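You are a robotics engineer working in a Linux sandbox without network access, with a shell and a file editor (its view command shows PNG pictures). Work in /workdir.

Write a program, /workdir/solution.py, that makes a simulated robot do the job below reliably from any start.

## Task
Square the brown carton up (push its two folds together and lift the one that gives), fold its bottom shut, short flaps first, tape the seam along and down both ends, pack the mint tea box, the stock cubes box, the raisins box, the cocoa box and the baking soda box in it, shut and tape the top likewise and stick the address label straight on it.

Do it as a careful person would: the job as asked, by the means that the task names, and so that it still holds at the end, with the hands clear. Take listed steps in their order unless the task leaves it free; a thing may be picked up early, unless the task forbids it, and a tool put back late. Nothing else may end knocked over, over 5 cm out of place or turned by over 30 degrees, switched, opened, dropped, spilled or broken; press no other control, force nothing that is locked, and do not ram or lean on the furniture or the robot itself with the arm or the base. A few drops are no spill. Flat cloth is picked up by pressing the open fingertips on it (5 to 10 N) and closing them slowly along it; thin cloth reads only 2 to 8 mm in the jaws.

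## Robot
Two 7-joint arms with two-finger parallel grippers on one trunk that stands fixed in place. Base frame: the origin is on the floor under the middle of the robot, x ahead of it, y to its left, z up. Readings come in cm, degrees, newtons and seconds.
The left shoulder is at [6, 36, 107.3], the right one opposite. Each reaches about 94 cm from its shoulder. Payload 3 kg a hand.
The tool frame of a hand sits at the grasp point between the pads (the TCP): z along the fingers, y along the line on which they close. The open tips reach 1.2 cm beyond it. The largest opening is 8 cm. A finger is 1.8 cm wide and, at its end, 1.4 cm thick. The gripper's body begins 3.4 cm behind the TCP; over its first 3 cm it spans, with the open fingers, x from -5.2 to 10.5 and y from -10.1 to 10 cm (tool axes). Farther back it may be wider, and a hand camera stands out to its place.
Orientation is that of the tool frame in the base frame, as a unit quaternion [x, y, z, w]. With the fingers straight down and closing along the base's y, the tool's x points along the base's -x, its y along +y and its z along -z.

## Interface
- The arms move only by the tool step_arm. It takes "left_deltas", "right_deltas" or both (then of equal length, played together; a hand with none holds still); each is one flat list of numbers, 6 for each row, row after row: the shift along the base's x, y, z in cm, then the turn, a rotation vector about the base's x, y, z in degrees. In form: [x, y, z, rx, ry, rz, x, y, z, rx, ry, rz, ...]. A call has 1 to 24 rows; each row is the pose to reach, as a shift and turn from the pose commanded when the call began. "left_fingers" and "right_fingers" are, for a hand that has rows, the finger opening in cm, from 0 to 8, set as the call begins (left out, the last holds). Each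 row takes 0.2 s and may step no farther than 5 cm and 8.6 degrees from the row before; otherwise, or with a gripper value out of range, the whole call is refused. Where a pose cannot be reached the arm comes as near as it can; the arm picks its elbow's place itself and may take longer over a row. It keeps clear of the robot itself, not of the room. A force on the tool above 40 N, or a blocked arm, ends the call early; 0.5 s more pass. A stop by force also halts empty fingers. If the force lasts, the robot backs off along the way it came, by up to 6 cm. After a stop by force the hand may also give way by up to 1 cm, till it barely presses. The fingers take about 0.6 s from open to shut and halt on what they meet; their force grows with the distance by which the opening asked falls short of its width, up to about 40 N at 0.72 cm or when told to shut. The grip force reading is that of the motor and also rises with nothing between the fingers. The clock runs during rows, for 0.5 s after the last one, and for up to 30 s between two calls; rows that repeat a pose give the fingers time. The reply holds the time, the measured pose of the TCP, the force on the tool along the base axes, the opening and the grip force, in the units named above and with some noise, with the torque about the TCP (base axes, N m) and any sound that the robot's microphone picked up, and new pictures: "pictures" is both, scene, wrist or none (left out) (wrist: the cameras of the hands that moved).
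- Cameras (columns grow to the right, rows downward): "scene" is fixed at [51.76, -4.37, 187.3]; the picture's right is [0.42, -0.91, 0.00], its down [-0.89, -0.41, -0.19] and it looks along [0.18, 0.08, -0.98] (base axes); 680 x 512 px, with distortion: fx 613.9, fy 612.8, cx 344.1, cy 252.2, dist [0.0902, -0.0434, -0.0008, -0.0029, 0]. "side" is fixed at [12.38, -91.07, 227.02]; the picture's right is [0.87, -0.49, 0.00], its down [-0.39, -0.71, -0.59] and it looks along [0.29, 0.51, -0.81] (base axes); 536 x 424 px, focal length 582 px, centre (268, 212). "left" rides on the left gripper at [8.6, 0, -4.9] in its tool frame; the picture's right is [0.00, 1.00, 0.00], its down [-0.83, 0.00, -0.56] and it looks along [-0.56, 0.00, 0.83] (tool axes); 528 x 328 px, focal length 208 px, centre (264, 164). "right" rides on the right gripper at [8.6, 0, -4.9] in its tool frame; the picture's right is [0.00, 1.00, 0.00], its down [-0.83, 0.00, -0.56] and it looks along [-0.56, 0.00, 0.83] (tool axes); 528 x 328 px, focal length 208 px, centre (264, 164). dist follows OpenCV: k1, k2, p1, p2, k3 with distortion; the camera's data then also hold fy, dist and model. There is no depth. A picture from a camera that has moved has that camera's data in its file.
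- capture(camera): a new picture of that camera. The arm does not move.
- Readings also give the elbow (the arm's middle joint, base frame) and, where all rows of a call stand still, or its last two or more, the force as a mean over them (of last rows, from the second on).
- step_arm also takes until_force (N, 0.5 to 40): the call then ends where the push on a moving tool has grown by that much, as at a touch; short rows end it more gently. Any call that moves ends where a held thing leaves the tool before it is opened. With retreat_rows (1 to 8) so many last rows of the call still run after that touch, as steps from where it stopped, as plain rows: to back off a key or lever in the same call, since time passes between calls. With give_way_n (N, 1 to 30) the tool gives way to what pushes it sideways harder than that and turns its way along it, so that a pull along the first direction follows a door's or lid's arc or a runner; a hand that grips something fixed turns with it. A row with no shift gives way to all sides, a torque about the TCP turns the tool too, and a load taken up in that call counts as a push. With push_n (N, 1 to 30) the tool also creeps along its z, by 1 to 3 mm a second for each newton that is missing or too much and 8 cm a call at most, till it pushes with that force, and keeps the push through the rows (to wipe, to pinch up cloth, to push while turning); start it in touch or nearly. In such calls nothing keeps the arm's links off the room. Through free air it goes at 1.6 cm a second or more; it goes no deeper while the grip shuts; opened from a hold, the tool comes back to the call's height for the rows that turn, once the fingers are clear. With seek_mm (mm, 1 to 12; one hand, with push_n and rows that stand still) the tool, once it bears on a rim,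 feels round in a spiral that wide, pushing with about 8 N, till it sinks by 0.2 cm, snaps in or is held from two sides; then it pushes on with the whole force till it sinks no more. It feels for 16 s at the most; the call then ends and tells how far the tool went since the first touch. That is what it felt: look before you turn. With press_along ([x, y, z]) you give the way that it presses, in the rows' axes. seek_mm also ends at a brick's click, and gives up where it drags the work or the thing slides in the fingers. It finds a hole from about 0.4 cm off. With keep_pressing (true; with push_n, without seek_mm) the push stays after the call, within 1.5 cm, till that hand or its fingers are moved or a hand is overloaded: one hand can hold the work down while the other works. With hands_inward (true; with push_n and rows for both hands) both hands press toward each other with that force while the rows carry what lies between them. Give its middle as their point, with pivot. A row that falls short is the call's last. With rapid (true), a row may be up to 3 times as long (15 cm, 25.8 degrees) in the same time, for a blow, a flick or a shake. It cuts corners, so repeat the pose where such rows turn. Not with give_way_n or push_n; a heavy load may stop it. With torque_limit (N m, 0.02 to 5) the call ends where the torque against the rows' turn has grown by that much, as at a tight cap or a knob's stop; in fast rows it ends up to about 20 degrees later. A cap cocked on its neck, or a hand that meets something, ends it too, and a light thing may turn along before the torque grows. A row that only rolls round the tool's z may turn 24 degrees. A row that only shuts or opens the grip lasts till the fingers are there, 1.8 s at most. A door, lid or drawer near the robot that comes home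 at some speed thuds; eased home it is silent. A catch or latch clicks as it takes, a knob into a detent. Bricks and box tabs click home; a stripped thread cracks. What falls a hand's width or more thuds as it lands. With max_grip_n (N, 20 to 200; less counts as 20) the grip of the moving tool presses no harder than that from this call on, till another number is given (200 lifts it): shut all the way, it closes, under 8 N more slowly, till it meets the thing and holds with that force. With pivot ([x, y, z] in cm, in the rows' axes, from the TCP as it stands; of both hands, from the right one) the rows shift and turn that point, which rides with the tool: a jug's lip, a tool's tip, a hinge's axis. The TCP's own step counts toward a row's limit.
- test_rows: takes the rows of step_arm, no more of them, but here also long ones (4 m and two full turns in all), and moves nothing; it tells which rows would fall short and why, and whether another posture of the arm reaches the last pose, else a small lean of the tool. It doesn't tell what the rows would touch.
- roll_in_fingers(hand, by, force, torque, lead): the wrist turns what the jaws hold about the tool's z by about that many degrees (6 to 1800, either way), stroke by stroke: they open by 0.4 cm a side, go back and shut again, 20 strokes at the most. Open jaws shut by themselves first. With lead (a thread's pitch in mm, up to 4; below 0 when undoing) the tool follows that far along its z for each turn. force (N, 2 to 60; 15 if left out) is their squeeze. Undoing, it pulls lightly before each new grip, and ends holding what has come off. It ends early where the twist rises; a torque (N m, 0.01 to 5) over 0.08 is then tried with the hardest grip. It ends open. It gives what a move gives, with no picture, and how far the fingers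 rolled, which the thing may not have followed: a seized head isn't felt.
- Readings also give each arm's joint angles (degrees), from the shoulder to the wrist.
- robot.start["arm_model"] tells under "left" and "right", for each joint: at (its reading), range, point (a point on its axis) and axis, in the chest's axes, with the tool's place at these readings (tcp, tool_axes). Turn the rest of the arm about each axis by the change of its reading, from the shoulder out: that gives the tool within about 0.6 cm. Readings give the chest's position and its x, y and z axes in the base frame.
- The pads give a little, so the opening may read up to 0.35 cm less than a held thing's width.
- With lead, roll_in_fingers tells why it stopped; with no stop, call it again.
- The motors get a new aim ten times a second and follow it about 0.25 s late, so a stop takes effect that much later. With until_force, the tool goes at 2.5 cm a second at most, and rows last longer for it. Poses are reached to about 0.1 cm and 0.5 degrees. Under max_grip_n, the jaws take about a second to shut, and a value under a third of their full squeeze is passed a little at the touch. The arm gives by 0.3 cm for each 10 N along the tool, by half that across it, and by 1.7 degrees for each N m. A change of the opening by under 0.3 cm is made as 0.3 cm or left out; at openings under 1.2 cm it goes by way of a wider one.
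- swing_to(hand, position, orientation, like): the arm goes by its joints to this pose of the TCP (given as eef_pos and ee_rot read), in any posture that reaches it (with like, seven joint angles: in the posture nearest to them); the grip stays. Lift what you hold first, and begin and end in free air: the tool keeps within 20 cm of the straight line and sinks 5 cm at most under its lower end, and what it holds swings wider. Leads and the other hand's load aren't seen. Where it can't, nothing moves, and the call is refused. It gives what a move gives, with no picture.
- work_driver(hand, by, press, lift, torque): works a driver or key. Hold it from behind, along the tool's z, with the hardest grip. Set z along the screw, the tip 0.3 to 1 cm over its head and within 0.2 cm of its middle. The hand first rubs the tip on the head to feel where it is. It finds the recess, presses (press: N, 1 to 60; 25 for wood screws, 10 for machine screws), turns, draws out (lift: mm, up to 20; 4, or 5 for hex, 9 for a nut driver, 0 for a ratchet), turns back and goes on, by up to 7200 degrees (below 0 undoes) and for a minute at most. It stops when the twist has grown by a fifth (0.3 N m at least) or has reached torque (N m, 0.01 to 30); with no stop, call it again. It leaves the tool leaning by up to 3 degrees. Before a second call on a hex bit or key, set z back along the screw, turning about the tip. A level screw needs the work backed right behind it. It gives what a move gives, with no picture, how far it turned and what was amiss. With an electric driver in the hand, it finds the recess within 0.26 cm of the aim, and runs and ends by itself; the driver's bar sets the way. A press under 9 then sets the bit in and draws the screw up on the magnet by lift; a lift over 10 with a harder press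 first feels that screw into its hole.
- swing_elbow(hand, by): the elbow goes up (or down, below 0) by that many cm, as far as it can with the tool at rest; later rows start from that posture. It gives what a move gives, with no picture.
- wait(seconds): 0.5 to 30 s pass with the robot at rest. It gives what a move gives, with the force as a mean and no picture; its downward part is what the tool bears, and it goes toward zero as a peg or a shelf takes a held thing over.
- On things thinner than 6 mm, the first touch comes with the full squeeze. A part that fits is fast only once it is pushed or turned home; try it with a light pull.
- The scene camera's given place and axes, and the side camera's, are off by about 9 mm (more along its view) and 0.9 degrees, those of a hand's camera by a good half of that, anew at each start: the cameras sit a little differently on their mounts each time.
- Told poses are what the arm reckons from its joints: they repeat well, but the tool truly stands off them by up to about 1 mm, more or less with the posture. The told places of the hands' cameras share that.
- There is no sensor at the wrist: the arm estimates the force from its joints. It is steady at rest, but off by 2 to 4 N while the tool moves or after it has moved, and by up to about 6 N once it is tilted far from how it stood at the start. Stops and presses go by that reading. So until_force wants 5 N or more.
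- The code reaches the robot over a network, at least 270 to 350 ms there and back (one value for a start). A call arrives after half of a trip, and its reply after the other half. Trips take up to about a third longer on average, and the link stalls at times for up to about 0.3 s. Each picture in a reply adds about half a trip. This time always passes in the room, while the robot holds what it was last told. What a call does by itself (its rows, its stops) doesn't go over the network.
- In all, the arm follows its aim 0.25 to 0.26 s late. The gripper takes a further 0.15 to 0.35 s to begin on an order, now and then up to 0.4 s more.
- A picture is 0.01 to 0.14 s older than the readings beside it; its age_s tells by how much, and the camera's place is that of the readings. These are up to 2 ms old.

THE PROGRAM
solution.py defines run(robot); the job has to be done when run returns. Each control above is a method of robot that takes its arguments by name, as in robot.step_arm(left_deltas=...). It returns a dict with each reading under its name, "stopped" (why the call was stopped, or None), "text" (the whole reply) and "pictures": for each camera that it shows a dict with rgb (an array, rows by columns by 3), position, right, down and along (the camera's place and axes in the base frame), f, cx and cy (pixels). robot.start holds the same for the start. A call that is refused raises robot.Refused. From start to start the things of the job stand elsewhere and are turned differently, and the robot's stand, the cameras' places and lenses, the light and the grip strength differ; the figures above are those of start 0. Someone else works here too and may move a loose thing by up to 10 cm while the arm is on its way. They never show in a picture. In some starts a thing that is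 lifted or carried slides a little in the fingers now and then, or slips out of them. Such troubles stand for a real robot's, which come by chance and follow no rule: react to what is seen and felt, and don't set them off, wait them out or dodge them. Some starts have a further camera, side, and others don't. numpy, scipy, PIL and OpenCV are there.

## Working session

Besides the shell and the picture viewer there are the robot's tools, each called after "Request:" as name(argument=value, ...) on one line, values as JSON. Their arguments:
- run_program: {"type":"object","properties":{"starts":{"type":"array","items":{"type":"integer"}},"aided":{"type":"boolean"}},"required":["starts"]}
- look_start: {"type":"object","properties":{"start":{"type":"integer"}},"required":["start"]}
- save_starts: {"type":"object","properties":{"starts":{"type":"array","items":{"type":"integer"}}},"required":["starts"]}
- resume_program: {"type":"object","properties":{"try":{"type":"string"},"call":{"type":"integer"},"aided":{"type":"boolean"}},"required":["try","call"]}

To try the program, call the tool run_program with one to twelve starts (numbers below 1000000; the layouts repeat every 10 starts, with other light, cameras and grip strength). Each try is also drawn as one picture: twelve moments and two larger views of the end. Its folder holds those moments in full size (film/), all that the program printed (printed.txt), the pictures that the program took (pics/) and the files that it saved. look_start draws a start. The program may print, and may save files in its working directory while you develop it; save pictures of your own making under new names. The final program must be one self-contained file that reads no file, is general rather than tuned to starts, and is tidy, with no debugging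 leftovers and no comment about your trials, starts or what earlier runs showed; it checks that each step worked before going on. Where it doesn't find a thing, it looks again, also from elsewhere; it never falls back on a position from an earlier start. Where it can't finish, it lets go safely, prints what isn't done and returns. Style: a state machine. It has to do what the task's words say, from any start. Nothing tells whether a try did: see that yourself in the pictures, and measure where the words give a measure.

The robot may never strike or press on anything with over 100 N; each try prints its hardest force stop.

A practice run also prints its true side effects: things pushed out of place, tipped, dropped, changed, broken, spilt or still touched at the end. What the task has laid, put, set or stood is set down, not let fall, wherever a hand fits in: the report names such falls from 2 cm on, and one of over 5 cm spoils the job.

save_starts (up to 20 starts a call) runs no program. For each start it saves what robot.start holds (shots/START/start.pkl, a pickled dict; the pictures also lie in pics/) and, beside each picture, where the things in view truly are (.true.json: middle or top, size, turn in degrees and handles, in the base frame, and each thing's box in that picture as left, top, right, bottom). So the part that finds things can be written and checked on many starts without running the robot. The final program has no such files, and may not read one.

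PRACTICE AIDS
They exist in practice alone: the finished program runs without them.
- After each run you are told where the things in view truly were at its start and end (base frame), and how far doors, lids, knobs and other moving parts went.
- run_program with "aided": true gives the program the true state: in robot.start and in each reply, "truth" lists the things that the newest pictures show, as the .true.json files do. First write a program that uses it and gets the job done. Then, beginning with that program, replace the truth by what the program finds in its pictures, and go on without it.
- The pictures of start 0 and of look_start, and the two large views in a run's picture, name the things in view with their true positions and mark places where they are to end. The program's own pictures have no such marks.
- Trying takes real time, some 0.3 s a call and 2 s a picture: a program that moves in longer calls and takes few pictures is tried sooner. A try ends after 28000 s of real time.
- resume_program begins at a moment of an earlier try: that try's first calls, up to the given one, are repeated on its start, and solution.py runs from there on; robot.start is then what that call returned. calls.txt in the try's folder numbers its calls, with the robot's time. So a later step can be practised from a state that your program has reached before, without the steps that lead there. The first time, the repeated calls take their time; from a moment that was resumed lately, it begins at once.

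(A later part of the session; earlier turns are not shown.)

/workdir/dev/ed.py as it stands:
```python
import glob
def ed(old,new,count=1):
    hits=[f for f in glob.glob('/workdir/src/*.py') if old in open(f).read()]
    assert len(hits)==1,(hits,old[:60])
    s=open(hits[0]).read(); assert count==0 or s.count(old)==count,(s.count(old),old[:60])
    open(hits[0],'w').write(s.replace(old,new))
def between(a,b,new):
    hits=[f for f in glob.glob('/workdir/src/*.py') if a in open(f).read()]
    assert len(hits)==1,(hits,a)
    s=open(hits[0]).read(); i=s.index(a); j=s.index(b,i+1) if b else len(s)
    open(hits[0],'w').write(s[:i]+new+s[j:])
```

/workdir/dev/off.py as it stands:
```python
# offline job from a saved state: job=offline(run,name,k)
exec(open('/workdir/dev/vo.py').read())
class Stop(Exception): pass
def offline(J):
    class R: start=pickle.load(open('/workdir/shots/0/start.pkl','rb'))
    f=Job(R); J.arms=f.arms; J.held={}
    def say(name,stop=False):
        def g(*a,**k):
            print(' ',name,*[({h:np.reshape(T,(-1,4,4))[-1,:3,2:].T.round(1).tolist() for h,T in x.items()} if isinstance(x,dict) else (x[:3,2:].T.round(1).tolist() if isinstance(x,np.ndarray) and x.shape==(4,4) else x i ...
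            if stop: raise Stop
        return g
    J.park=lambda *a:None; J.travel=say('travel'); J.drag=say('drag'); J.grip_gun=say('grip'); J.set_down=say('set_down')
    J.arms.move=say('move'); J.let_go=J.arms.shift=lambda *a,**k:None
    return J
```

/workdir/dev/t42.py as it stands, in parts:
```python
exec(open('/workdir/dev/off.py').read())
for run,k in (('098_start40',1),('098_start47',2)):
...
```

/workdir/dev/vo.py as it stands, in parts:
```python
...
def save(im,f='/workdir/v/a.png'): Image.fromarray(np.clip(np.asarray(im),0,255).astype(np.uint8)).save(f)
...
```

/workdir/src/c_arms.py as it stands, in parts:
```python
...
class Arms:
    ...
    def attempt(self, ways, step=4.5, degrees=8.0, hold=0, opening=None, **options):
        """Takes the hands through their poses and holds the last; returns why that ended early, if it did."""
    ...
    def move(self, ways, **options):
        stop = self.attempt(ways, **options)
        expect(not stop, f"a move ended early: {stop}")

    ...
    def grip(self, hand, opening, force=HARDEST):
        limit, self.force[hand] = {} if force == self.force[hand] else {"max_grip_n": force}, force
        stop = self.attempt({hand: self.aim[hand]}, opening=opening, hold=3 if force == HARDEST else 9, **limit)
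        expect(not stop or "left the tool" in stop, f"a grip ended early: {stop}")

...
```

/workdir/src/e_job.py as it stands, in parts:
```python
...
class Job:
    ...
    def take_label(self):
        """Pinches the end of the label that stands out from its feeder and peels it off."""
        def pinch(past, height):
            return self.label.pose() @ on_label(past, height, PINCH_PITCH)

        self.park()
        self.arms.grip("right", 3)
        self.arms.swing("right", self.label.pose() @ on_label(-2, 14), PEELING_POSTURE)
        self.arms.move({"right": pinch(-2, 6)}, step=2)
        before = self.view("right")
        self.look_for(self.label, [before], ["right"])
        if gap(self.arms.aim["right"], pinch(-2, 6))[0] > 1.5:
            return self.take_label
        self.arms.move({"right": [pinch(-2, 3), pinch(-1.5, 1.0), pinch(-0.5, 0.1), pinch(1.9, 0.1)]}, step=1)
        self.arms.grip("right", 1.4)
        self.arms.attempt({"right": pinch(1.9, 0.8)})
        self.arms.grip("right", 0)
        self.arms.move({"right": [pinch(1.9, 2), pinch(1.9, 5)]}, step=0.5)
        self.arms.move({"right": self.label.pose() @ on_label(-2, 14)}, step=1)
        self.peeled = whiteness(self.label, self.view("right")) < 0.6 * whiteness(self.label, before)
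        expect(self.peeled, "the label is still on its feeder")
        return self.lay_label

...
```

Request:
run_program(starts=[40,41,42,45,47], aided=true)

```text
start 40: the program ran to its end; ended at 58 s after 31 calls; force stops 0; side effects: lp label is still touched; picture: runs/099_start40/film.png
truly, at the start (base frame, cm): brown carton middle [72.5, 9.3, 74.2], turned -103.0 degrees; mint tea box middle [76.3, 29.6, 76.0], turned 160.0 degrees; brown carton inside top [68.2, 10.3, 81.8], turned -103.0 degrees; stock cubes box middle [65.1, 37.7, 75.3], turned 131.0 degrees; raisins box middle [93.8, 38.0, 75.6], turned -46.0 degrees; cocoa box middle [76.9, 38.8, 76.0], turned 24.0 degrees; baking soda box middle [88.9, 29.0, 75.5], turned 17.0 degrees; address label middle [62.3, -39.7, 81.5], turned -101.0 degrees; brown carton back bottom flap middle [60.5, -3.4, 75.1], turned to 0.0 degrees (shut 90.0, open 0.0); brown carton right bottom flap middle [60.1, -6.9, 74.4], turned to -0.0 degrees (shut 90.0, open 0.0); brown carton left bottom flap middle [65.0, 14.6, 74.8], turned to 0.0 degrees (shut 90.0, open 0.0); brown carton front bottom flap middle [63.8, 11.2, 74.2], turned to 0.0 degrees (shut 90.0, open 0.0); brown carton back wall middle [69.1, -5.4, 75.1], turned to 178.0 degrees (shut 90.0, open 0.0); brown carton right wall middle [68.4, -8.8, 74.4], turned to 2.0 degrees (shut 90.0, open 0.0)
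truly, at the end (base frame, cm): mint tea box middle [76.3, 29.6, 76.0], turned 160.0 degrees; brown carton inside top [68.2, 10.3, 81.8], turned -103.0 degrees; stock cubes box middle [65.1, 37.7, 75.3], turned 131.0 degrees; raisins box middle [93.8, 38.0, 75.6], turned -46.0 degrees; cocoa box middle [76.9, 38.8, 76.0], turned 24.0 degrees; baking soda box middle [88.9, 29.0, 75.5], turned 17.0 degrees; address label middle [64.8, 2.6, 92.8], turned -102.0 degrees; brown carton back bottom flap middle [60.5, -3.4, 75.1], turned to 0.0 degrees (shut 90.0, open 0.0); brown carton front bottom flap middle [63.8, 11.2, 74.2], turned to 0.0 degrees (shut 90.0, open 0.0); brown carton back wall middle [69.1, -5.4, 75.1], turned to 178.0 degrees (shut 90.0, open 0.0); brown carton right bottom flap middle [60.1, -6.9, 74.4], turned to -0.0 degrees (shut 90.0, open 0.0); brown carton left bottom flap middle [65.0, 14.6, 74.8], turned to 0.0 degrees (shut 90.0, open 0.0); brown carton right wall middle [68.4, -8.8, 74.4], turned to 2.0 degrees (shut 90.0, open 0.0); brown carton left wall middle [73.3, 12.7, 74.8], turned to 2.0 degrees (shut 90.0, open 0.0); brown carton back top flap middle [77.8, -7.3, 75.1], turned to 0.0 degrees (shut 90.0, open 0.0); brown carton front top flap middle [81.2, 7.3, 74.2], turned to 0.0 degrees (shut 90.0, open 0.0)
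truly, parts that move: brown carton back bottom flap turns from 90 (shut) to 0 (open) degrees: 0 at the start, 0 to 0 on the way, 0 at the end; brown carton right bottom flap turns from 90 (shut) to 0 (open) degrees: -0 at the start, -0 to -0 on the way, -0 at the end; brown carton left bottom flap turns from 90 (shut) to 0 (open) degrees: 0 at the start, 0 to 0 on the way, 0 at the end; brown carton front bottom flap turns from 90 (shut) to 0 (open) degrees: 0 at the start, 0 to 0 on the way, 0 at the end; brown carton back wall turns from 90 (shut) to 0 (open) degrees: 178 at the start, 178 to 178 on the way, 178 at the end; brown carton right wall turns from 90 (shut) to 0 (open) degrees: 2 at the start, 2 to 2 on the way, 2 at the end; brown carton right top flap turns from 90 (shut) to 0 (open) degrees: -0 at the start, -0 to -0 on the way, -0 at the end; brown carton back top flap turns from 90 (shut) to 0 (open) degrees: 0 at the start, 0 to 0 on the way, 0 at the end
ok [ 16.1  24.2  25.8 109.4 -72.5  43.1  13.7] (np.float64(0.03719310664344464), np.float64(0.11550026564144297))
halted

start 41: the program ran to its end; ended at 58 s after 31 calls; force stops 0; side effects: lp label is still touched; picture: runs/099_start41/film.png
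truly, at the start (base frame, cm): brown carton middle [71.0, 15.5, 74.2], turned -90.0 degrees; mint tea box middle [83.2, 30.3, 76.0], turned 168.0 degrees; brown carton inside top [66.5, 15.5, 81.8], turned -90.0 degrees; stock cubes box middle [59.7, 45.1, 75.3], turned 111.0 degrees; raisins box middle [69.4, 36.4, 75.6], turned 167.0 degrees; cocoa box middle [82.6, 39.1, 76.0], turned 175.0 degrees; baking soda box middle [89.3, 21.3, 75.5], turned -49.0 degrees; address label middle [74.1, -33.5, 81.5], turned -95.0 degrees; green tape gun middle [70.5, -17.2, 76.9], turned -7.0 degrees; brown carton right bottom flap middle [62.5, -3.0, 74.4], turned to -0.0 degrees (shut 90.0, open 0.0); brown carton back wall middle [71.0, 0.5, 75.1], turned to 178.0 degrees (shut 90.0, open 0.0); label feeder middle [76.7, -33.7, 77.7], turned -95.0 degrees; brown carton back bottom flap middle [62.1, 0.5, 75.1], turned to 0.0 degrees (shut 90.0, open 0.0); brown carton back top flap middle [79.9, 0.5, 75.1], turned to 0.0 degrees (shut 90.0, open 0.0); brown carton left bottom flap middle [62.5, 19.0, 74.8], turned to 0.0 degrees (shut 90.0, open 0.0); brown carton front bottom flap middle [62.1, 15.5, 74.2], turned to 0.0 degrees (shut 90.0, open 0.0)
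truly, at the end (base frame, cm): brown carton middle [71.0, 15.5, 74.2], turned -90.0 degrees; mint tea box middle [83.2, 30.3, 76.0], turned 168.0 degrees; brown carton inside top [66.5, 15.5, 81.8], turned -90.0 degrees; stock cubes box middle [59.7, 45.1, 75.3], turned 111.0 degrees; raisins box middle [69.4, 36.4, 75.6], turned 167.0 degrees; cocoa box middle [82.6, 39.1, 76.0], turned 175.0 degrees; baking soda box middle [89.3, 21.3, 75.5], turned -49.0 degrees; address label middle [59.8, 8.2, 92.9], turned -102.0 degrees; brown carton back bottom flap middle [62.1, 0.5, 75.1], turned to 0.0 degrees (shut 90.0, open 0.0); brown carton front bottom flap middle [62.1, 15.5, 74.2], turned to 0.0 degrees (shut 90.0, open 0.0); brown carton left bottom flap middle [62.5, 19.0, 74.8], turned to 0.0 degrees (shut 90.0, open 0.0); brown carton back wall middle [71.0, 0.5, 75.1], turned to 178.0 degrees (shut 90.0, open 0.0); brown carton left wall middle [71.0, 19.0, 74.8], turned to 2.0 degrees (shut 90.0, open 0.0); brown carton back top flap middle [79.9, 0.5, 75.1], turned to 0.0 degrees (shut 90.0, open 0.0); brown carton front top flap middle [79.9, 15.5, 74.2], turned to 0.0 degrees (shut 90.0, open 0.0); brown carton left top flap middle [79.5, 19.0, 74.8], turned to 0.0 degrees (shut 90.0, open 0.0)
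truly, parts that move: brown carton right bottom flap turns from 90 (shut) to 0 (open) degrees: -0 at the start, -0 to -0 on the way, -0 at the end; brown carton back wall turns from 90 (shut) to 0 (open) degrees: 178 at the start, 178 to 178 on the way, 178 at the end; brown carton back bottom flap turns from 90 (shut) to 0 (open) degrees: 0 at the start, 0 to 0 on the way, 0 at the end; brown carton back top flap turns from 90 (shut) to 0 (open) degrees: 0 at the start, 0 to 0 on the way, 0 at the end; brown carton left bottom flap turns from 90 (shut) to 0 (open) degrees: 0 at the start, 0 to 0 on the way, 0 at the end; brown carton front bottom flap turns from 90 (shut) to 0 (open) degrees: 0 at the start, 0 to 0 on the way, 0 at the end; brown carton left wall turns from 90 (shut) to 0 (open) degrees: 2 at the start, 2 to 2 on the way, 2 at the end; brown carton right wall turns from 90 (shut) to 0 (open) degrees: 2 at the start, 2 to 2 on the way, 2 at the end
ok [ 73.1  24.7 -29.8 111.  -46.6  33.3   6.8] (np.float64(0.03715902312366038), np.float64(0.11291442614401803))
halted

start 42: the program ran to its end; ended at 64 s after 32 calls; force stops 0; side effects: lp label is still touched; picture: runs/099_start42/film.png
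truly, at the start (base frame, cm): brown carton middle [67.9, -2.0, 74.2], turned -70.0 degrees; mint tea box middle [75.6, 26.7, 76.0], turned -86.0 degrees; brown carton inside top [63.7, -3.5, 81.8], turned -70.0 degrees; stock cubes box middle [63.5, 16.4, 75.3], turned -5.0 degrees; raisins box middle [65.0, 30.9, 75.6], turned 44.0 degrees; cocoa box middle [92.5, 30.8, 76.0], turned 11.0 degrees; baking soda box middle [88.5, 19.9, 75.5], turned 106.0 degrees; address label middle [65.4, -49.0, 81.5], turned -90.0 degrees; brown carton back bottom flap middle [64.6, -19.1, 75.1], turned to 0.0 degrees (shut 90.0, open 0.0); brown carton back wall middle [73.0, -16.1, 75.1], turned to 178.0 degrees (shut 90.0, open 0.0); brown carton front bottom flap middle [59.5, -5.0, 74.2], turned to 0.0 degrees (shut 90.0, open 0.0); green tape gun middle [78.1, -33.3, 76.9], turned -2.0 degrees; brown carton left bottom flap middle [58.7, -1.6, 74.8], turned to 0.0 degrees (shut 90.0, open 0.0); brown carton back top flap middle [81.3, -13.0, 75.1], turned to 0.0 degrees (shut 90.0, open 0.0); brown carton left wall middle [66.7, 1.3, 74.8], turned to 2.0 degrees (shut 90.0, open 0.0); label feeder middle [68.0, -49.0, 77.7], turned -90.0 degrees
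truly, at the end (base frame, cm): mint tea box middle [75.6, 26.7, 76.0], turned -86.0 degrees; brown carton inside top [63.7, -3.5, 81.8], turned -70.0 degrees; stock cubes box middle [63.5, 16.4, 75.3], turned -5.0 degrees; raisins box middle [65.0, 30.9, 75.6], turned 44.0 degrees; cocoa box middle [92.5, 30.8, 76.0], turned 11.0 degrees; baking soda box middle [88.5, 19.9, 75.5], turned 106.0 degrees; address label middle [64.7, 2.8, 92.9], turned -102.0 degrees; brown carton left wall middle [66.7, 1.3, 74.8], turned to 2.0 degrees (shut 90.0, open 0.0); brown carton left bottom flap middle [58.7, -1.6, 74.8], turned to 0.0 degrees (shut 90.0, open 0.0); brown carton front bottom flap middle [59.5, -5.0, 74.2], turned to 0.0 degrees (shut 90.0, open 0.0); brown carton left top flap middle [74.7, 4.2, 74.8], turned to 0.0 degrees (shut 90.0, open 0.0); brown carton front top flap middle [76.2, 1.1, 74.2], turned to 0.0 degrees (shut 90.0, open 0.0); brown carton back wall middle [73.0, -16.1, 75.1], turned to 178.0 degrees (shut 90.0, open 0.0); brown carton back bottom flap middle [64.6, -19.1, 75.1], turned to 0.0 degrees (shut 90.0, open 0.0); brown carton back top flap middle [81.3, -13.0, 75.1], turned to 0.0 degrees (shut 90.0, open 0.0)
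truly, parts that move: brown carton back bottom flap turns from 90 (shut) to 0 (open) degrees: 0 at the start, 0 to 0 on the way, 0 at the end; brown carton back wall turns from 90 (shut) to 0 (open) degrees: 178 at the start, 178 to 178 on the way, 178 at the end; brown carton front bottom flap turns from 90 (shut) to 0 (open) degrees: 0 at the start, 0 to 0 on the way, 0 at the end; brown carton left bottom flap turns from 90 (shut) to 0 (open) degrees: 0 at the start, 0 to 0 on the way, 0 at the end; brown carton back top flap turns from 90 (shut) to 0 (open) degrees: 0 at the start, 0 to 0 on the way, 0 at the end; brown carton left wall turns from 90 (shut) to 0 (open) degrees: 2 at the start, 2 to 2 on the way, 2 at the end; brown carton left top flap turns from 90 (shut) to 0 (open) degrees: 0 at the start, 0 to 0 on the way, 0 at the end; brown carton front top flap turns from 90 (shut) to 0 (open) degrees: 0 at the start, 0 to 0 on the way, 0 at the end
ok [  2.   28.6  42.8 109.  -79.9  49.6  15.3] (np.float64(0.08722468865035532), np.float64(0.37750199635213355))
halted

start 45: the program ran to its end; ended at 40 s after 23 calls; force stops 1, the hardest at 40 N; side effects: lp label is still touched; picture: runs/099_start45/film.png
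truly, at the start (base frame, cm): brown carton middle [71.0, 10.5, 74.2], turned -90.0 degrees; mint tea box middle [62.8, 29.2, 76.0], turned 9.0 degrees; brown carton inside top [66.5, 10.5, 81.8], turned -90.0 degrees; stock cubes box middle [54.2, 34.7, 75.3], turned 86.0 degrees; raisins box middle [75.8, 28.9, 75.6], turned 68.0 degrees; cocoa box middle [81.0, 42.4, 76.0], turned 73.0 degrees; baking soda box middle [87.4, 31.5, 75.5], turned -64.0 degrees; address label middle [61.5, -38.0, 81.5], turned -90.0 degrees; brown carton back bottom flap middle [62.1, -4.5, 75.1], turned to 0.0 degrees (shut 90.0, open 0.0); brown carton right bottom flap middle [62.5, -8.0, 74.4], turned to -0.0 degrees (shut 90.0, open 0.0); brown carton back wall middle [71.0, -4.5, 75.1], turned to 178.0 degrees (shut 90.0, open 0.0); brown carton front bottom flap middle [62.1, 10.5, 74.2], turned to 0.0 degrees (shut 90.0, open 0.0); brown carton left bottom flap middle [62.5, 14.0, 74.8], turned to 0.0 degrees (shut 90.0, open 0.0); green tape gun middle [72.9, -24.5, 76.9], turned 0.0 degrees; brown carton left wall middle [71.0, 14.0, 74.8], turned to 2.0 degrees (shut 90.0, open 0.0); brown carton back top flap middle [79.9, -4.5, 75.1], turned to 0.0 degrees (shut 90.0, open 0.0)
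truly, at the end (base frame, cm): brown carton middle [71.0, 10.5, 74.2], turned -90.0 degrees; mint tea box middle [62.8, 29.2, 76.0], turned 9.0 degrees; brown carton inside top [66.5, 10.5, 81.8], turned -90.0 degrees; stock cubes box middle [54.2, 34.7, 75.3], turned 86.0 degrees; raisins box middle [75.8, 28.9, 75.6], turned 68.0 degrees; cocoa box middle [81.0, 42.4, 76.0], turned 73.0 degrees; baking soda box middle [87.4, 31.5, 75.5], turned -64.0 degrees; address label middle [61.3, -38.0, 84.0], turned -90.0 degrees; label feeder middle [64.1, -38.0, 77.7], turned -90.0 degrees; yellow ramekin middle [61.0, -53.0, 75.6], turned -90.0 degrees; green tape gun middle [72.9, -24.5, 76.9], turned 0.0 degrees; yellow ramekin middle [77.0, -51.5, 75.6], turned -90.0 degrees; blue dessert bowl middle [69.5, -61.5, 76.6], turned -90.0 degrees; brown carton back bottom flap middle [62.1, -4.5, 75.1], turned to 0.0 degrees (shut 90.0, open 0.0); blue dessert bowl middle [84.5, -61.5, 76.6], turned -90.0 degrees; brown carton back wall middle [71.0, -4.5, 75.1], turned to 178.0 degrees (shut 90.0, open 0.0)
truly, parts that move: brown carton back bottom flap turns from 90 (shut) to 0 (open) degrees: 0 at the start, 0 to 0 on the way, 0 at the end; brown carton right bottom flap turns from 90 (shut) to 0 (open) degrees: -0 at the start, -0 to -0 on the way, -0 at the end; brown carton back wall turns from 90 (shut) to 0 (open) degrees: 178 at the start, 178 to 178 on the way, 178 at the end; brown carton front bottom flap turns from 90 (shut) to 0 (open) degrees: 0 at the start, 0 to 0 on the way, 0 at the end; brown carton left bottom flap turns from 90 (shut) to 0 (open) degrees: 0 at the start, 0 to 0 on the way, 0 at the end; brown carton left wall turns from 90 (shut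) to 0 (open) degrees: 2 at the start, 2 to 2 on the way, 2 at the end; brown carton back top flap turns from 90 (shut) to 0 (open) degrees: 0 at the start, 0 to 0 on the way, 0 at the end; brown carton right wall turns from 90 (shut) to 0 (open) degrees: 2 at the start, 2 to 2 on the way, 2 at the end
TROUBLE a grip ended early: stopped in row 4 (right hand): the force on the tool passed its limit at 40 N (the readings are from after the stop); the commanded pose is now the measured one [ -5.6  21.1   1.9 149.9  -3.9 -23.  -90. ]
halted

start 47: the program ran to its end; ended at 58 s after 31 calls; force stops 0; side effects: lp label is still touched; picture: runs/099_start47/film.png
truly, at the start (base frame, cm): brown carton middle [68.4, 10.9, 74.2], turned -78.0 degrees; mint tea box middle [63.6, 31.1, 76.0], turned 95.0 degrees; brown carton inside top [64.0, 10.0, 81.8], turned -78.0 degrees; stock cubes box middle [92.8, 29.0, 75.3], turned 89.0 degrees; raisins box middle [77.1, 30.0, 75.6], turned 73.0 degrees; cocoa box middle [74.3, 39.8, 76.0], turned -95.0 degrees; baking soda box middle [92.9, 38.8, 75.5], turned -155.0 degrees; address label middle [66.5, -39.2, 81.5], turned -99.0 degrees; brown carton back bottom flap middle [62.7, -5.6, 75.1], turned to 0.0 degrees (shut 90.0, open 0.0); brown carton front bottom flap middle [59.7, 9.1, 74.2], turned to 0.0 degrees (shut 90.0, open 0.0); brown carton left bottom flap middle [59.3, 12.6, 74.8], turned to 0.0 degrees (shut 90.0, open 0.0); brown carton back wall middle [71.4, -3.8, 75.1], turned to 178.0 degrees (shut 90.0, open 0.0); brown carton left wall middle [67.7, 14.3, 74.8], turned to 2.0 degrees (shut 90.0, open 0.0); brown carton back top flap middle [80.1, -2.0, 75.1], turned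 to 0.0 degrees (shut 90.0, open 0.0); brown carton left top flap middle [76.0, 16.1, 74.8], turned to 0.0 degrees (shut 90.0, open 0.0); brown carton front top flap middle [77.1, 12.7, 74.2], turned to 0.0 degrees (shut 90.0, open 0.0)
truly, at the end (base frame, cm): brown carton middle [68.4, 10.9, 74.2], turned -78.0 degrees; mint tea box middle [63.6, 31.1, 76.0], turned 95.0 degrees; brown carton inside top [64.0, 10.0, 81.8], turned -78.0 degrees; stock cubes box middle [92.8, 29.0, 75.3], turned 89.0 degrees; raisins box middle [77.1, 30.0, 75.6], turned 73.0 degrees; cocoa box middle [74.3, 39.8, 76.0], turned -95.0 degrees; baking soda box middle [92.9, 38.8, 75.5], turned -155.0 degrees; address label middle [64.9, 2.7, 92.9], turned -102.0 degrees; brown carton back bottom flap middle [62.7, -5.6, 75.1], turned to 0.0 degrees (shut 90.0, open 0.0); brown carton front bottom flap middle [59.7, 9.1, 74.2], turned to 0.0 degrees (shut 90.0, open 0.0); brown carton left bottom flap middle [59.3, 12.6, 74.8], turned to 0.0 degrees (shut 90.0, open 0.0); brown carton back wall middle [71.4, -3.8, 75.1], turned to 178.0 degrees (shut 90.0, open 0.0); brown carton left wall middle [67.7, 14.3, 74.8], turned to 2.0 degrees (shut 90.0, open 0.0); brown carton back top flap middle [80.1, -2.0, 75.1], turned to 0.0 degrees (shut 90.0, open 0.0); brown carton front top flap middle [77.1, 12.7, 74.2], turned to 0.0 degrees (shut 90.0, open 0.0); brown carton left top flap middle [76.0, 16.1, 74.8], turned to 0.0 degrees (shut 90.0, open 0.0)
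truly, parts that move: brown carton back bottom flap turns from 90 (shut) to 0 (open) degrees: 0 at the start, 0 to 0 on the way, 0 at the end; brown carton front bottom flap turns from 90 (shut) to 0 (open) degrees: 0 at the start, 0 to 0 on the way, 0 at the end; brown carton left bottom flap turns from 90 (shut) to 0 (open) degrees: 0 at the start, 0 to 0 on the way, 0 at the end; brown carton back wall turns from 90 (shut) to 0 (open) degrees: 178 at the start, 178 to 178 on the way, 178 at the end; brown carton left wall turns from 90 (shut) to 0 (open) degrees: 2 at the start, 2 to 2 on the way, 2 at the end; brown carton back top flap turns from 90 (shut) to 0 (open) degrees: 0 at the start, 0 to 0 on the way, 0 at the end; brown carton left top flap turns from 90 (shut) to 0 (open) degrees: 0 at the start, 0 to 0 on the way, 0 at the end; brown carton front top flap turns from 90 (shut) to 0 (open) degrees: 0 at the start, 0 to 0 on the way, 0 at the end
ok [ 61.8  23.6 -25.6 111.9 -51.6  28.7   5. ] (np.float64(0.08645711916971593), np.float64(0.34156312305111153))
halted
```

```bash
cd /workdir; tail -12 runs/099_start45/log.txt | cut -c1-330; echo; grep -n -A14 "== take_label" runs/099_start40/log.txt | cut -c1-260;  grep -n -A14 "== take_label" runs/099_start47/log.txt | cut -c1-260
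```

```text
#15 step_arm  t=22.9 |l n=12 p=[ 36.1  34.  106. ] F=[-0.5  0.3 -1. ] M=[-0.09, -0.35, 0.02] o=8.01 q=[4, -46, 0, 161, 0, 65, 4] |r n=12 p=[ 36. -34. 106.] F=[ 1.7 -0.3 -0.6] M=[0.16, 0.23, 0.05] o=8.01 q=[13, -47, -9, 161, -7, 66, 10] 
#16 step_arm right_fingers=3.0 t=25.1 |r n=4 p=[ 36. -34. 106.] F=[ 1.6 -0.2 -0.4] M=[0.15, 0.21, 0.05] o=3.04 q=[13, -47, -9, 161, -7, 66, 10] 
#17 swing_to hand=right t=28.3 |r n=0 p=[ 53.  -37.6  96.4] F=[ 3.5 -1.5  0.2] M=[0.26, 0.3, 0.29] o=3.04 q=[-10, -4, 5, 164, -9, -23, -85] 
#18 step_arm  t=29.9 |r n=4 p=[ 53.3 -37.6  88.5] F=[ 2.  -0.9  0.9] M=[0.25, 0.14, 0.23] o=3.04 q=[-8, 8, 5, 159, -3, -17, -91] 
#19 capture camera=right
    fit label 1 views [ 61.6 -37.6   0. ] -> [ 61.5 -38.1   0.1] 0.95
#20 step_arm  t=33.7 |r n=12 p=[ 57.1 -38.   82.8] F=[ 2.4 -0.6  1.9] M=[0.03, 0.46, 0.06] o=3.06 q=[-6, 23, 2, 149, -4, -22, -90] 
#21 step_arm right_fingers=1.4 t=36.5 |r n=4 p=[ 57. -38.  83.] F=[-1.4  2.2  8.4] M=[-0.06, 0.1, -0.03] o=1.16 q=[-6, 22, 2, 150, -4, -23, -90] 
#22 step_arm  t=38.2 |r n=1 p=[ 57.  -38.   83.3] F=[ 2.5 -0.5  0. ] M=[0.11, 0.21, 0.16] o=1.36 q=[-6, 22, 2, 150, -4, -21, -90] 
#23 step_arm right_fingers=0.0 t=40.0 |r n=4 p=[ 57.6 -38.1  84.3] F=[ 3.5 -0.5  3.3] M=[0.07, 0.31, 0.05] o=0.02 q=[-6, 21, 2, 150, -4, -23, -90] stops so far: 1, the hardest at 40 N ; stopped in row 4 (right hand): the force on the tool passed its limit at 40 N (the readings are from after the stop); the commanded pose is now 
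!! a grip ended early: stopped in row 4 (right hand): the force on the tool passed its limit at 40 N (the readings are from after the stop); the commanded pose is now the measured one
   carton [ 63.5  -1.  -12.   90.   90.   90.   90.   90. ] {'rbf': 0, 'fbf': 0, 'lbf': 0, 'bbf': 0, 'bw': 178, 'lw': 2, 'rw': 2, 'ltf': 0, 'ftf': 0, 'btf': 0} cpu 0.1

43:== take_label
44-#15 step_arm  t=22.6 |l n=12 p=[ 35.9  34.  106. ] F=[-0.2 -1.1  1.2] M=[0.09, 0.0, -0.06] o=7.99 q=[0, -47, 4, 161, 3, 65, 1] |r n=12 p=[ 36. -34. 106.] F=[0.8 0.2 0.8] M=[0.03, 0.08, -0.02] o=7.99 q=[14, -47, -10, 161, -8, 66, 11] 
45-#16 step_arm right_fingers=3.0 t=24.9 |r n=4 p=[ 36. -34. 106.] F=[ 0.6 -0.7 -0.2] M=[0.14, 0.06, -0.08] o=3.03 q=[14, -47, -10, 161, -8, 66, 10] 
46-#17 swing_to hand=right t=28.7 |r n=0 p=[ 53.9 -37.6  96.4] F=[-2.  -0.2 -1. ] M=[0.14, -0.21, 0.02] o=3.03 q=[-26, -2, 36, 160, 35, -23, -106] 
47-#18 step_arm  t=30.5 |r n=4 p=[ 54.1 -37.6  88.6] F=[-2.5 -1.4  3.4] M=[0.33, 0.01, 0.14] o=3.03 q=[-16, 12, 28, 151, 58, -18, -130] 
48-#19 capture camera=right
49-    fit label 1 views [ 62.3 -39.2 -11. ] -> [ 62.1 -39.6 -10.8] 0.85
50-#20 step_arm  t=34.3 |r n=12 p=[ 57.7 -38.8  82.6] F=[-2.9 -0.4  0.4] M=[0.04, -0.23, 0.01] o=3.03 q=[-20, 27, 28, 143, 47, -26, -127] 
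51-#21 step_arm right_fingers=1.4 t=36.4 |r n=4 p=[ 57.5 -38.7  82.6] F=[-8.5  0.7  0.9] M=[0.11, -0.14, -0.08] o=1.53 q=[-20, 27, 28, 144, 47, -26, -127] 
52-#22 step_arm  t=38.1 |r n=1 p=[ 57.8 -38.7  83.4] F=[-2.5 -0.6 -1.1] M=[0.14, -0.31, -0.04] o=1.36 q=[-19, 26, 27, 143, 49, -24, -127] 
53-#23 step_arm right_fingers=0.0 t=40.0 |r n=4 p=[ 58.3 -38.8  84.3] F=[ 6.7 -2.4 14.4] M=[-0.08, -0.91, -0.12] o=0.1 q=[-20, 26, 28, 143, 47, -26, -127] 
54-#24 step_arm  t=42.6 |r n=9 p=[ 57.8 -38.7  87.6] F=[-2.7 -0.2 -0.9] M=[0.02, -0.36, -0.06] o=0.03 q=[-9, 17, 18, 143, 60, -17, -134] 
55-#25 step_arm  t=45.4 |r n=10 p=[ 53.7 -38.   96.5] F=[-0.3 -0.4 -0.7] M=[0.23, -0.15, -0.12] o=0.03 q=[-24, -2, 32, 161, 32, -22, -105] 
56-#26 capture camera=right
57-   carton [ 65.8  -1.  -12.   90.   90.   90.   90.   90. ] {'rw': 2, 'rbf': 0, 'bw': 178, 'bbf': 0, 'fbf': 0, 'rtf': 0, 'lbf': 0, 'btf': 0, 'lw': 2, 'ltf': 0} cpu 0.1
43:== take_label
44-#15 step_arm  t=24.7 |l n=12 p=[ 36.1  34.  106. ] F=[-0.2 -0.3 -0.7] M=[0.01, 0.28, 0.12] o=8.0 q=[3, -46, 1, 160, 1, 66, 3] |r n=12 p=[ 36.1 -34.  106. ] F=[-1.2 -0.3  0.3] M=[-0.01, -0.08, 0.0] o=8.0 q=[14, -46, -10, 160, -8, 66, 11] 
45-#16 step_arm right_fingers=3.0 t=27.8 |r n=4 p=[ 36. -34. 106.] F=[-1.6 -0.7 -0.1] M=[0.02, -0.1, 0.0] o=2.95 q=[14, -47, -10, 160, -8, 66, 11] 
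46-#17 swing_to hand=right t=31.7 |r n=0 p=[ 57.9 -37.4  96.5] F=[-0.5  0.1 -0.3] M=[-0.2, -0.31, 0.17] o=2.95 q=[14, 3, -7, 153, 32, -20, -108] 
47-#18 step_arm  t=33.4 |r n=4 p=[ 58.2 -37.4  88.6] F=[-0.7  0.7  0.7] M=[-0.17, -0.25, 0.03] o=2.95 q=[13, 14, -7, 148, 31, -12, -106] 
48-#19 capture camera=right
49-    fit label 1 views [ 66.4 -38.7  -9.2] -> [ 66.5 -39.2  -9.1] 0.92
50-#20 step_arm  t=37.3 |r n=12 p=[ 62.1 -38.5  82.7] F=[-2.5  0.8 -0.7] M=[-0.38, -0.35, 0.03] o=2.96 q=[2, 27, 0, 139, 22, -16, -100] 
51-#21 step_arm right_fingers=1.4 t=39.3 |r n=4 p=[ 62.2 -38.5  83.3] F=[0.1 0.2 0. ] M=[-0.27, -0.24, -0.04] o=1.42 q=[2, 26, 0, 140, 21, -18, -100] stopped in row 2 (right hand): the held thing left the tool; the commanded pose is now the measured one
52-#22 step_arm  t=40.4 |r n=1 p=[ 62.1 -38.6  83.4] F=[-0.9  0.3 -0.4] M=[-0.2, -0.4, -0.02] o=1.42 q=[2, 26, 0, 140, 21, -16, -100] 
53-#23 step_arm right_fingers=0.0 t=42.3 |r n=4 p=[ 62.8 -38.7  84. ] F=[15.1 -1.4  8.3] M=[-0.5, -0.95, -0.14] o=0.1 q=[1, 26, 1, 139, 21, -18, -100] 
54-#24 step_arm  t=45.0 |r n=9 p=[ 62.1 -38.6  87.5] F=[-1.1  0.7 -0.3] M=[-0.22, -0.22, 0.0] o=0.03 q=[9, 19, -7, 141, 24, -10, -101] 
55-#25 step_arm  t=47.9 |r n=10 p=[ 58.1 -38.   96.4] F=[-1.2  0.1 -0.2] M=[-0.07, -0.25, 0.1] o=0.03 q=[16, 4, -10, 154, 28, -20, -104] 
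56-#26 capture camera=right
57-   carton [ 65.8  -1.  -12.   90.   90.   90.   90.   90. ] {'lbf': 0, 'fbf': 0, 'bbf': 0, 'bw': 178, 'lw': 2, 'btf': 0, 'rbf': 0, 'rw': 2, 'ltf': 0, 'ftf': 0} cpu 0.1
```

```bash
cd /workdir; ls runs/099_start45/film runs/099_start45/pics; for r in runs/098_start*; do grep -A12 "== take_label" $r/log.txt | grep -E "right_fingers=(0.0|1.4)" | head -2 | cut -c1-150; done; grep -n "Label" -A22 src/b_shapes.py | sed -n 1,60p
```

```text
runs/099_start45/film:
00_0s.png
01_3s.png
02_3s.png
03_10s.png
04_16s.png
05_23s.png
06_23s.png
07_28s.png
08_34s.png
09_40s.png
10_40s.png
11_40s.png

runs/099_start45/pics:
000_left.json
000_left.png
000_right.json
000_right.png
000_scene.json
000_scene.png
000_side.json
000_side.png
002_scene.json
002_scene.png
004_left.json
004_left.png
005_right.json
005_right.png
008_left.json
008_left.png
009_right.json
009_right.png
011_left.json
011_left.png
012_right.json
012_right.png
015_left.json
015_left.png
016_right.json
016_right.png
023_right.json
023_right.png
#442 step_arm right_fingers=1.4 t=968.0 |r n=4 p=[ 69.8 -33.2  83. ] F=[-2.2 -2.4  5.6] M=[0.0, -0.26, -0.05] o=1.25 q=[14, 34, -9, 125, 11, -8, -88] 
#444 step_arm right_fingers=0.0 t=971.6 |r n=4 p=[ 70.1 -33.2  84.2] F=[ 5.9 -2.8 15.9] M=[0.09, -0.34, 0.03] o=0.05 q=[15, 33, -10, 125, 11, -8, -88]
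#429 step_arm right_fingers=1.4 t=937.3 |r n=4 p=[ 60.9 -49.1  82.8] F=[-2.4  0.1  2.9] M=[-0.08, 0.01, 0.05] o=1.42 q=[-22, 29, -2, 134, -51, -17, -6
#445 step_arm right_fingers=1.4 t=971.2 |r n=4 p=[ 61.1 -49.1  82.8] F=[ 0.5 -1.   1.6] M=[0.05, -0.22, 0.05] o=1.4 q=[-22, 29, -2, 134, -52, -17, -60
#399 step_arm right_fingers=1.4 t=909.2 |r n=4 p=[ 56.8 -33.   82.7] F=[-0.7 -1.9 -2.7] M=[0.09, -0.22, 0.06] o=1.54 q=[-10, 24, 20, 148, 29, -24, -11
#401 step_arm right_fingers=0.0 t=912.5 |r n=4 p=[ 56.8 -33.   83.7] F=[-4.1 -1.9  4.8] M=[0.37, -0.12, 0.31] o=0.36 q=[-10, 23, 20, 149, 29, -24, -11
#437 step_arm right_fingers=1.4 t=921.9 |r n=4 p=[ 57.1 -38.1  82.7] F=[ 1.  -0.3  2.3] M=[0.33, 0.14, 0.21] o=1.51 q=[-4, 23, 0, 149, -5, -22, -89] 
#439 step_arm right_fingers=0.0 t=925.5 |r n=4 p=[ 57.8 -38.   84.2] F=[16.1 -0.3 12.2] M=[0.32, -0.42, 0.2] o=0.09 q=[-5, 21, 1, 150, -5, -23, -89] 
#387 step_arm right_fingers=1.4 t=844.9 |r n=4 p=[ 58.8 -39.9  82.7] F=[-1.1  1.2  2. ] M=[-0.13, -0.05, -0.09] o=1.61 q=[-10, 25, -2, 144, -29, -20, 
#389 step_arm right_fingers=0.0 t=852.4 |r n=4 p=[ 58.8 -40.   83.4] F=[0.3 1.3 0.5] M=[-0.14, -0.05, -0.11] o=1.61 q=[-11, 24, -1, 144, -30, -19, -78
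#414 step_arm right_fingers=1.4 t=921.1 |r n=4 p=[ 62.7 -37.6  83.2] F=[0.7 0.6 4.1] M=[-0.03, 0.01, -0.01] o=1.06 q=[20, 28, -15, 139, 18, -15, -86] 
#416 step_arm right_fingers=0.0 t=924.2 |r n=4 p=[ 63.2 -37.8  84.3] F=[ 8.4 -4.3 22.6] M=[-0.23, -0.55, 0.01] o=0.07 q=[21, 27, -17, 138, 19, -15, -8
#426 step_arm right_fingers=1.4 t=946.4 |r n=4 p=[ 56.9 -43.   83.1] F=[-5.  -0.1  6.7] M=[-0.09, -0.52, 0.47] o=1.17 q=[6, 25, -24, 145, -42, -25, -5
#443 step_arm right_fingers=1.4 t=977.5 |r n=4 p=[ 57.  -43.1  83.1] F=[ 5.1  2.5 -0.3] M=[-0.06, -0.21, 0.31] o=1.22 q=[5, 25, -22, 145, -40, -25, -6
133:class Label(Thing):
134-    """The label on its feeder, x along it and away from the end that stands out."""
135-
136-    def __init__(self, numbers, height=LABEL_HEIGHT):
137-        super().__init__("label", numbers, height)
138-
139-    def parts(self, _=None):
140-        return [(block((-LABEL_LONG / 2, LABEL_LONG / 2), (-LABEL_WIDE / 2, LABEL_WIDE / 2), (0,)), "white")]
141-
142-    def solids(self, numbers=None):
143-        return [apply(self.pose(numbers), block((-3.3, 8.5), (-6, 6), (-7.5, 0)))]
144-
145-
146-def placed(T, shape):
147-    return [(apply(T, corners), tint) for corners, tint in shape]
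148-
149-
150-def centred(*size):
151-    return block(*[(-side / 2, side / 2) for side in size])
152-
153-
154-def hand_solids(opening):
155-    """The fingers, the body, the block on its back, the camera and the wrist, in the tool frame."""
```

```bash
cd /workdir; python3 - <<'EOF'
import sys; sys.path.insert(0,'/workdir/dev')
from ed import *
ed('''        self.arms.grip("right", 1.4)
        self.arms.attempt({"right": pinch(1.9, 0.8)})
        self.arms.grip("right", 0)
        self.arms.move({"right": [pinch(1.9, 2), pinch(1.9, 5)]}, step=0.5)
''','''        for past, height, opening in ((1.9, 0.1, 1.4), (2.3, 1.3, 1.4), (2.3, 1.3, 0), (2.3, 1.6, 0)):
            self.arms.attempt({"right": pinch(past, height)}, opening=opening, step=0.6, hold=3)
        self.arms.move({"right": pinch(2, 5)}, step=0.5)
''')
EOF
cat dev/t42.py; cat src/b_shapes.py; python3 - <<'EOF'
from PIL import Image
import glob
a=[Image.open(sorted(glob.glob(f'/workdir/runs/098_start{s}/pics/*_scene.png'))[-1]) for s in (40,47)]
o=Image.new('RGB',(1360,512)); [o.paste(x,(680*i,0)) for i,x in enumerate(a)]; o.save('/workdir/v/a.png')
EOF
```

```text
exec(open('/workdir/dev/off.py').read())
for run,k in (('098_start40',1),('098_start47',2)):
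    J=offline(getstate(run,'recover',k)); g=J.gun; print(run,g.numbers,J.carton.numbers,'home',J.gun_home,'edge',J.edge)
    others=J.obstacles(g)+[BACK_OF_TABLE]
    print('clear',clearance(g.solids(),J.carton.solids()),clearance(g.solids(),[BACK_OF_TABLE]))
    top=apply(g.pose(),(12,1.4,0)); top[2]=apply(g.pose(),g.corners[:60])[:,2].max()
    print('top',top,'butt',apply(g.pose(),BUTT),'roller',apply(g.pose(),ROLLER))
    for p in (top,top-1.5*X-0.6*Y):
      for lean, side in itertools.product((0, 15, 28, 40, 50,60), (0, 22, -22, 45, -45, 68)):
        T = tip_on(turn(Z, side) @ turn(Y, -lean) @ DOWN, p, Z, 0)
        if J.arms.reaches('right',T):
            U=shifted(T,15*Z)
            print(lean,side,J.arms.reaches('right',U),'hand/carton',round(clearance(hand_at(0,T),J.carton.solids()),1),'back',round(clearance(hand_at(0,T),[BACK_OF_TABLE]),1),'forearm',round(clearance([J.arms.forearm('right',T)],others),1),end=' | ')
      print()
# ------------------------------------------------------------------------------------------------------------ shapes
# A shape is a list of convex parts, each given by its corners and its tint.

TABLE = 74.0
LONG, WIDE, HIGH, FLAP, CARD = 22.0, 15.0, 10.1, 7.6, 0.35
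LONG_HINGE, SHORT_HINGE = HIGH / 2, HIGH / 2 - 0.3
TOP = LONG_HINGE + CARD / 2
BOTTOM_UP, UPRIGHT = TABLE + LONG_HINGE + FLAP, TABLE + TOP
BOXES = {"mint tea": (7.0, 5.5, 4.0), "stock cubes": (7.2, 4.8, 2.6), "raisins": (6.8, 4.6, 3.2),
         "cocoa": (7.0, 5.0, 4.0), "baking soda": (6.6, 4.6, 3.0)}
HUES = {"mint tea": 134, "stock cubes": 49, "raisins": -77, "cocoa": 17, "baking soda": -138,
        "card": 35, "roll": 28, "handle": 139}
GAINS = {"mint tea": 3, "raisins": 3, "baking soda": 1.4}
GUN_HEIGHT, ROLL, ROLL_RADIUS = 76.9, np.array([13.0, 2.6, 0]), 5.45
ROLLER, ROLLER_RADIUS = np.array([23.5, -3.3, 0]), 1.25
BUTT, BUTT_TO_NOSE = np.array([-3.6, 0, 0]), 28.2
LABEL_HEIGHT, LABEL_LONG, LABEL_WIDE = 81.5, 11.4, 7.6
LYING = axes(-X, -Y)
TIP, FINGER = 1.25, 1.45


class Thing:
    """Something on the table. Its numbers begin with x, y and yaw; turns are the yaws to try when it is searched for."""
    turns = range(-45, 46, 5)

    def __init__(self, name, numbers, height):
        self.name, self.numbers, self.height = name, np.array(numbers, float), height
        self.spread = np.array([2.0, 2.0, 8.0])

    def pose(self, numbers=None):
        return level(*(self.numbers if numbers is None else numbers)[:3], self.height)

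    def guesses(self):
        return [self.numbers]

    def shape(self, numbers=None):
        numbers = self.numbers if numbers is None else numbers
        return placed(self.pose(numbers), self.parts(numbers))

    def solids(self, numbers=None):
        return solids_of(self.shape(numbers))


class Carton(Thing):
    """x runs along the seam and z through the tube. After the yaw come the angle at a corner and those of the four
    flaps at the z end: long, short, long, short from -y on. Without a height it lies on a long wall."""

    def __init__(self, numbers, height=None):
        super().__init__("carton", numbers, height)
        self.spread = np.array([3.0, 3.0, 5.0, 0.1, 0.1, 0.1, 0.1, 0.1])

    def pose(self, numbers=None):
        x, y, yaw, corner = (self.numbers if numbers is None else numbers)[:4]
        if self.height:
            return level(x, y, yaw, self.height)
        return pose((x, y, TABLE + CARD + WIDE / 2 * sin(corner)), turn(Z, yaw) @ LYING)

    def parts(self, numbers):
        side = WIDE * np.array([cos(numbers[3]), sin(numbers[3]), 0])
        corners = np.array([0 * X, LONG * X, LONG * X + side, side]) - (LONG * X + side) / 2
        parts = []
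        for k, (length, hinge) in enumerate(2 * [(LONG, LONG_HINGE), (WIDE, SHORT_HINGE)]):
            along = unit(corners[(k + 1) % 4] - corners[k])
            inward = np.cross(Z, along)
            middle = corners[k] + along * length / 2 - inward * CARD / 2
            parts.append(middle + centred(length, CARD, 2 * hinge) @ [along, inward, Z])
            for up, angle in ((Z, numbers[4 + k]), (-Z, 90 if self.height == UPRIGHT else 0)):
                frame = [along, inward * cos(angle) - up * sin(angle), up * cos(angle) + inward * sin(angle)]
                parts.append(middle + up * hinge + (centred(length - 0.6, CARD, FLAP) + Z * FLAP / 2) @ frame)
        return [(part, "card") for part in parts]


class Box(Thing):
    turns = range(0, 180, 12)

    def __init__(self, name, numbers):
        self.size = np.array(BOXES[name])
        super().__init__(name, numbers, TABLE + self.size[2] / 2)

    def parts(self, _):
        return [(centred(*self.size), self.name)]


class Gun(Thing):
    """The tape gun round the middle of its handle, x toward the roller. It lies on the plate at its -z side."""
    HEAD = [block((17, 24.8), (-4.6, 2), (-2.9, 2.9)), block((5.5, 17), (-1.5, 4.3), (-2.9, -2.6))]

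    def __init__(self, numbers):
        super().__init__("tape gun", numbers, GUN_HEIGHT)

    def parts(self, _=None):
        rim = [ROLL + ROLL_RADIUS * np.array([cos(a), sin(a), 0]) + z * Z for a in range(0, 360, 12) for z in (-2.4, 2.4)]
        handle = [np.vstack([block(long, (-1.1, 1.1), (-1, 1)), block(long, (-0.45, 0.45), (-1.6, 1.6))]) for long in ((-5.3, -3), (-3, 6.9))]
        butt = block((-5.9,), (-0.45, 0.45), (-1, 1))
        return [(np.array(rim), "roll"), (np.vstack([handle[0], butt]), "handle"), (handle[1], "handle")]

    def solids(self, numbers=None):
        return super().solids(numbers) + [apply(self.pose(numbers), solid) for solid in self.HEAD]


class Fallen:
    """A thing in any attitude: after the yaw come its pitch, its roll and how far it is off the table."""
    ATTITUDES = ()

    def guesses(self):
        return [[*self.numbers[:3], *attitude] for attitude in self.ATTITUDES]

    def pose(self, numbers=None):
        x, y, yaw, pitch, roll, lift = self.numbers if numbers is None else numbers
        R = turn(Z, yaw) @ turn(Y, pitch) @ turn(X, roll)
        return pose((x, y, TABLE + lift - (self.corners @ R[2]).min()), R)


class FallenGun(Fallen, Gun):
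    ATTITUDES = list(itertools.product((-15, 0, 20, 45), range(0, 360, 45), [0]))
    turns = range(0, 360, 10)

    def __init__(self, gun):
        super().__init__([*gun.numbers[:2], wrap(gun.numbers[2]), 0, 0, 0])
        self.spread = np.array([2.0, 2.0, 8.0, 10.0, 20.0, 1.0])
        self.corners = np.vstack(solids_of(self.parts()) + self.HEAD)


class FallenBox(Fallen, Box):
    ATTITUDES = [(0, 0, 0), (0, 90, 0), (90, 0, 0), (0, 0, 3.5), (0, 40, 0), (0, -40, 0), (35, 0, 0), (-35, 0, 0)]

    def __init__(self, box):
        super().__init__(box.name, [*box.numbers[:3], 0, 0, 0])
        self.spread = np.array([2.0, 2.0, 8.0, 5.0, 5.0, 0.5])
        self.corners = centred(*self.size)


class Label(Thing):
    """The label on its feeder, x along it and away from the end that stands out."""

    def __init__(self, numbers, height=LABEL_HEIGHT):
        super().__init__("label", numbers, height)

    def parts(self, _=None):
        return [(block((-LABEL_LONG / 2, LABEL_LONG / 2), (-LABEL_WIDE / 2, LABEL_WIDE / 2), (0,)), "white")]

    def solids(self, numbers=None):
        return [apply(self.pose(numbers), block((-3.3, 8.5), (-6, 6), (-7.5, 0)))]


def placed(T, shape):
    return [(apply(T, corners), tint) for corners, tint in shape]


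def centred(*size):
    return block(*[(-side / 2, side / 2) for side in size])


def hand_solids(opening):
    """The fingers, the body, the block on its back, the camera and the wrist, in the tool frame."""
    fingers = [np.vstack([block((-0.95, 0.95), (s * opening / 2, s * (opening / 2 + FINGER)), (TIP,)),
                          block((-1.1, 1.1), (s * opening / 2, s * (opening / 2 + 2.7)), (-3.4,))]) for s in (-1, 1)]
    body = np.vstack([block((-2.0, 2.0), (-10.2, 10.2), (-3.4,)), block((-3.0, 3.0), (-10.2, 10.2), (-11.0,))])
    return fingers + [body, block((-5.2, -2.6), (-1.7, 1.7), (-4.5, -8.3)),
                      block((7.9, 10.7), (-1.5, 1.5), (-4.8, -8.2)), block((-5, 5), (-5, 5), (-12, -26))]


def solids_of(shape):
    return [corners for corners, _ in shape]


def hand_at(opening, *poses):
    """The room that a hand takes up at a pose, or on a straight way through several."""
    return [np.vstack([apply(T, solid) for T in poses]) for solid in hand_solids(opening)]


def tip_on(R, point, normal, opening=0.0, finger=0):
    """The pose at which the fingertips, or the one on this side of the tool's y, touch a plane at a point."""
    facing = np.clip(5 * R.T @ normal, -1, 1)
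    middle, half = (finger * (opening + FINGER) / 2, FINGER / 2) if finger else (0, opening / 2 + FINGER)
    return pose(point - R @ [-0.95 * facing[0], middle - half * facing[1], TIP], R)
```

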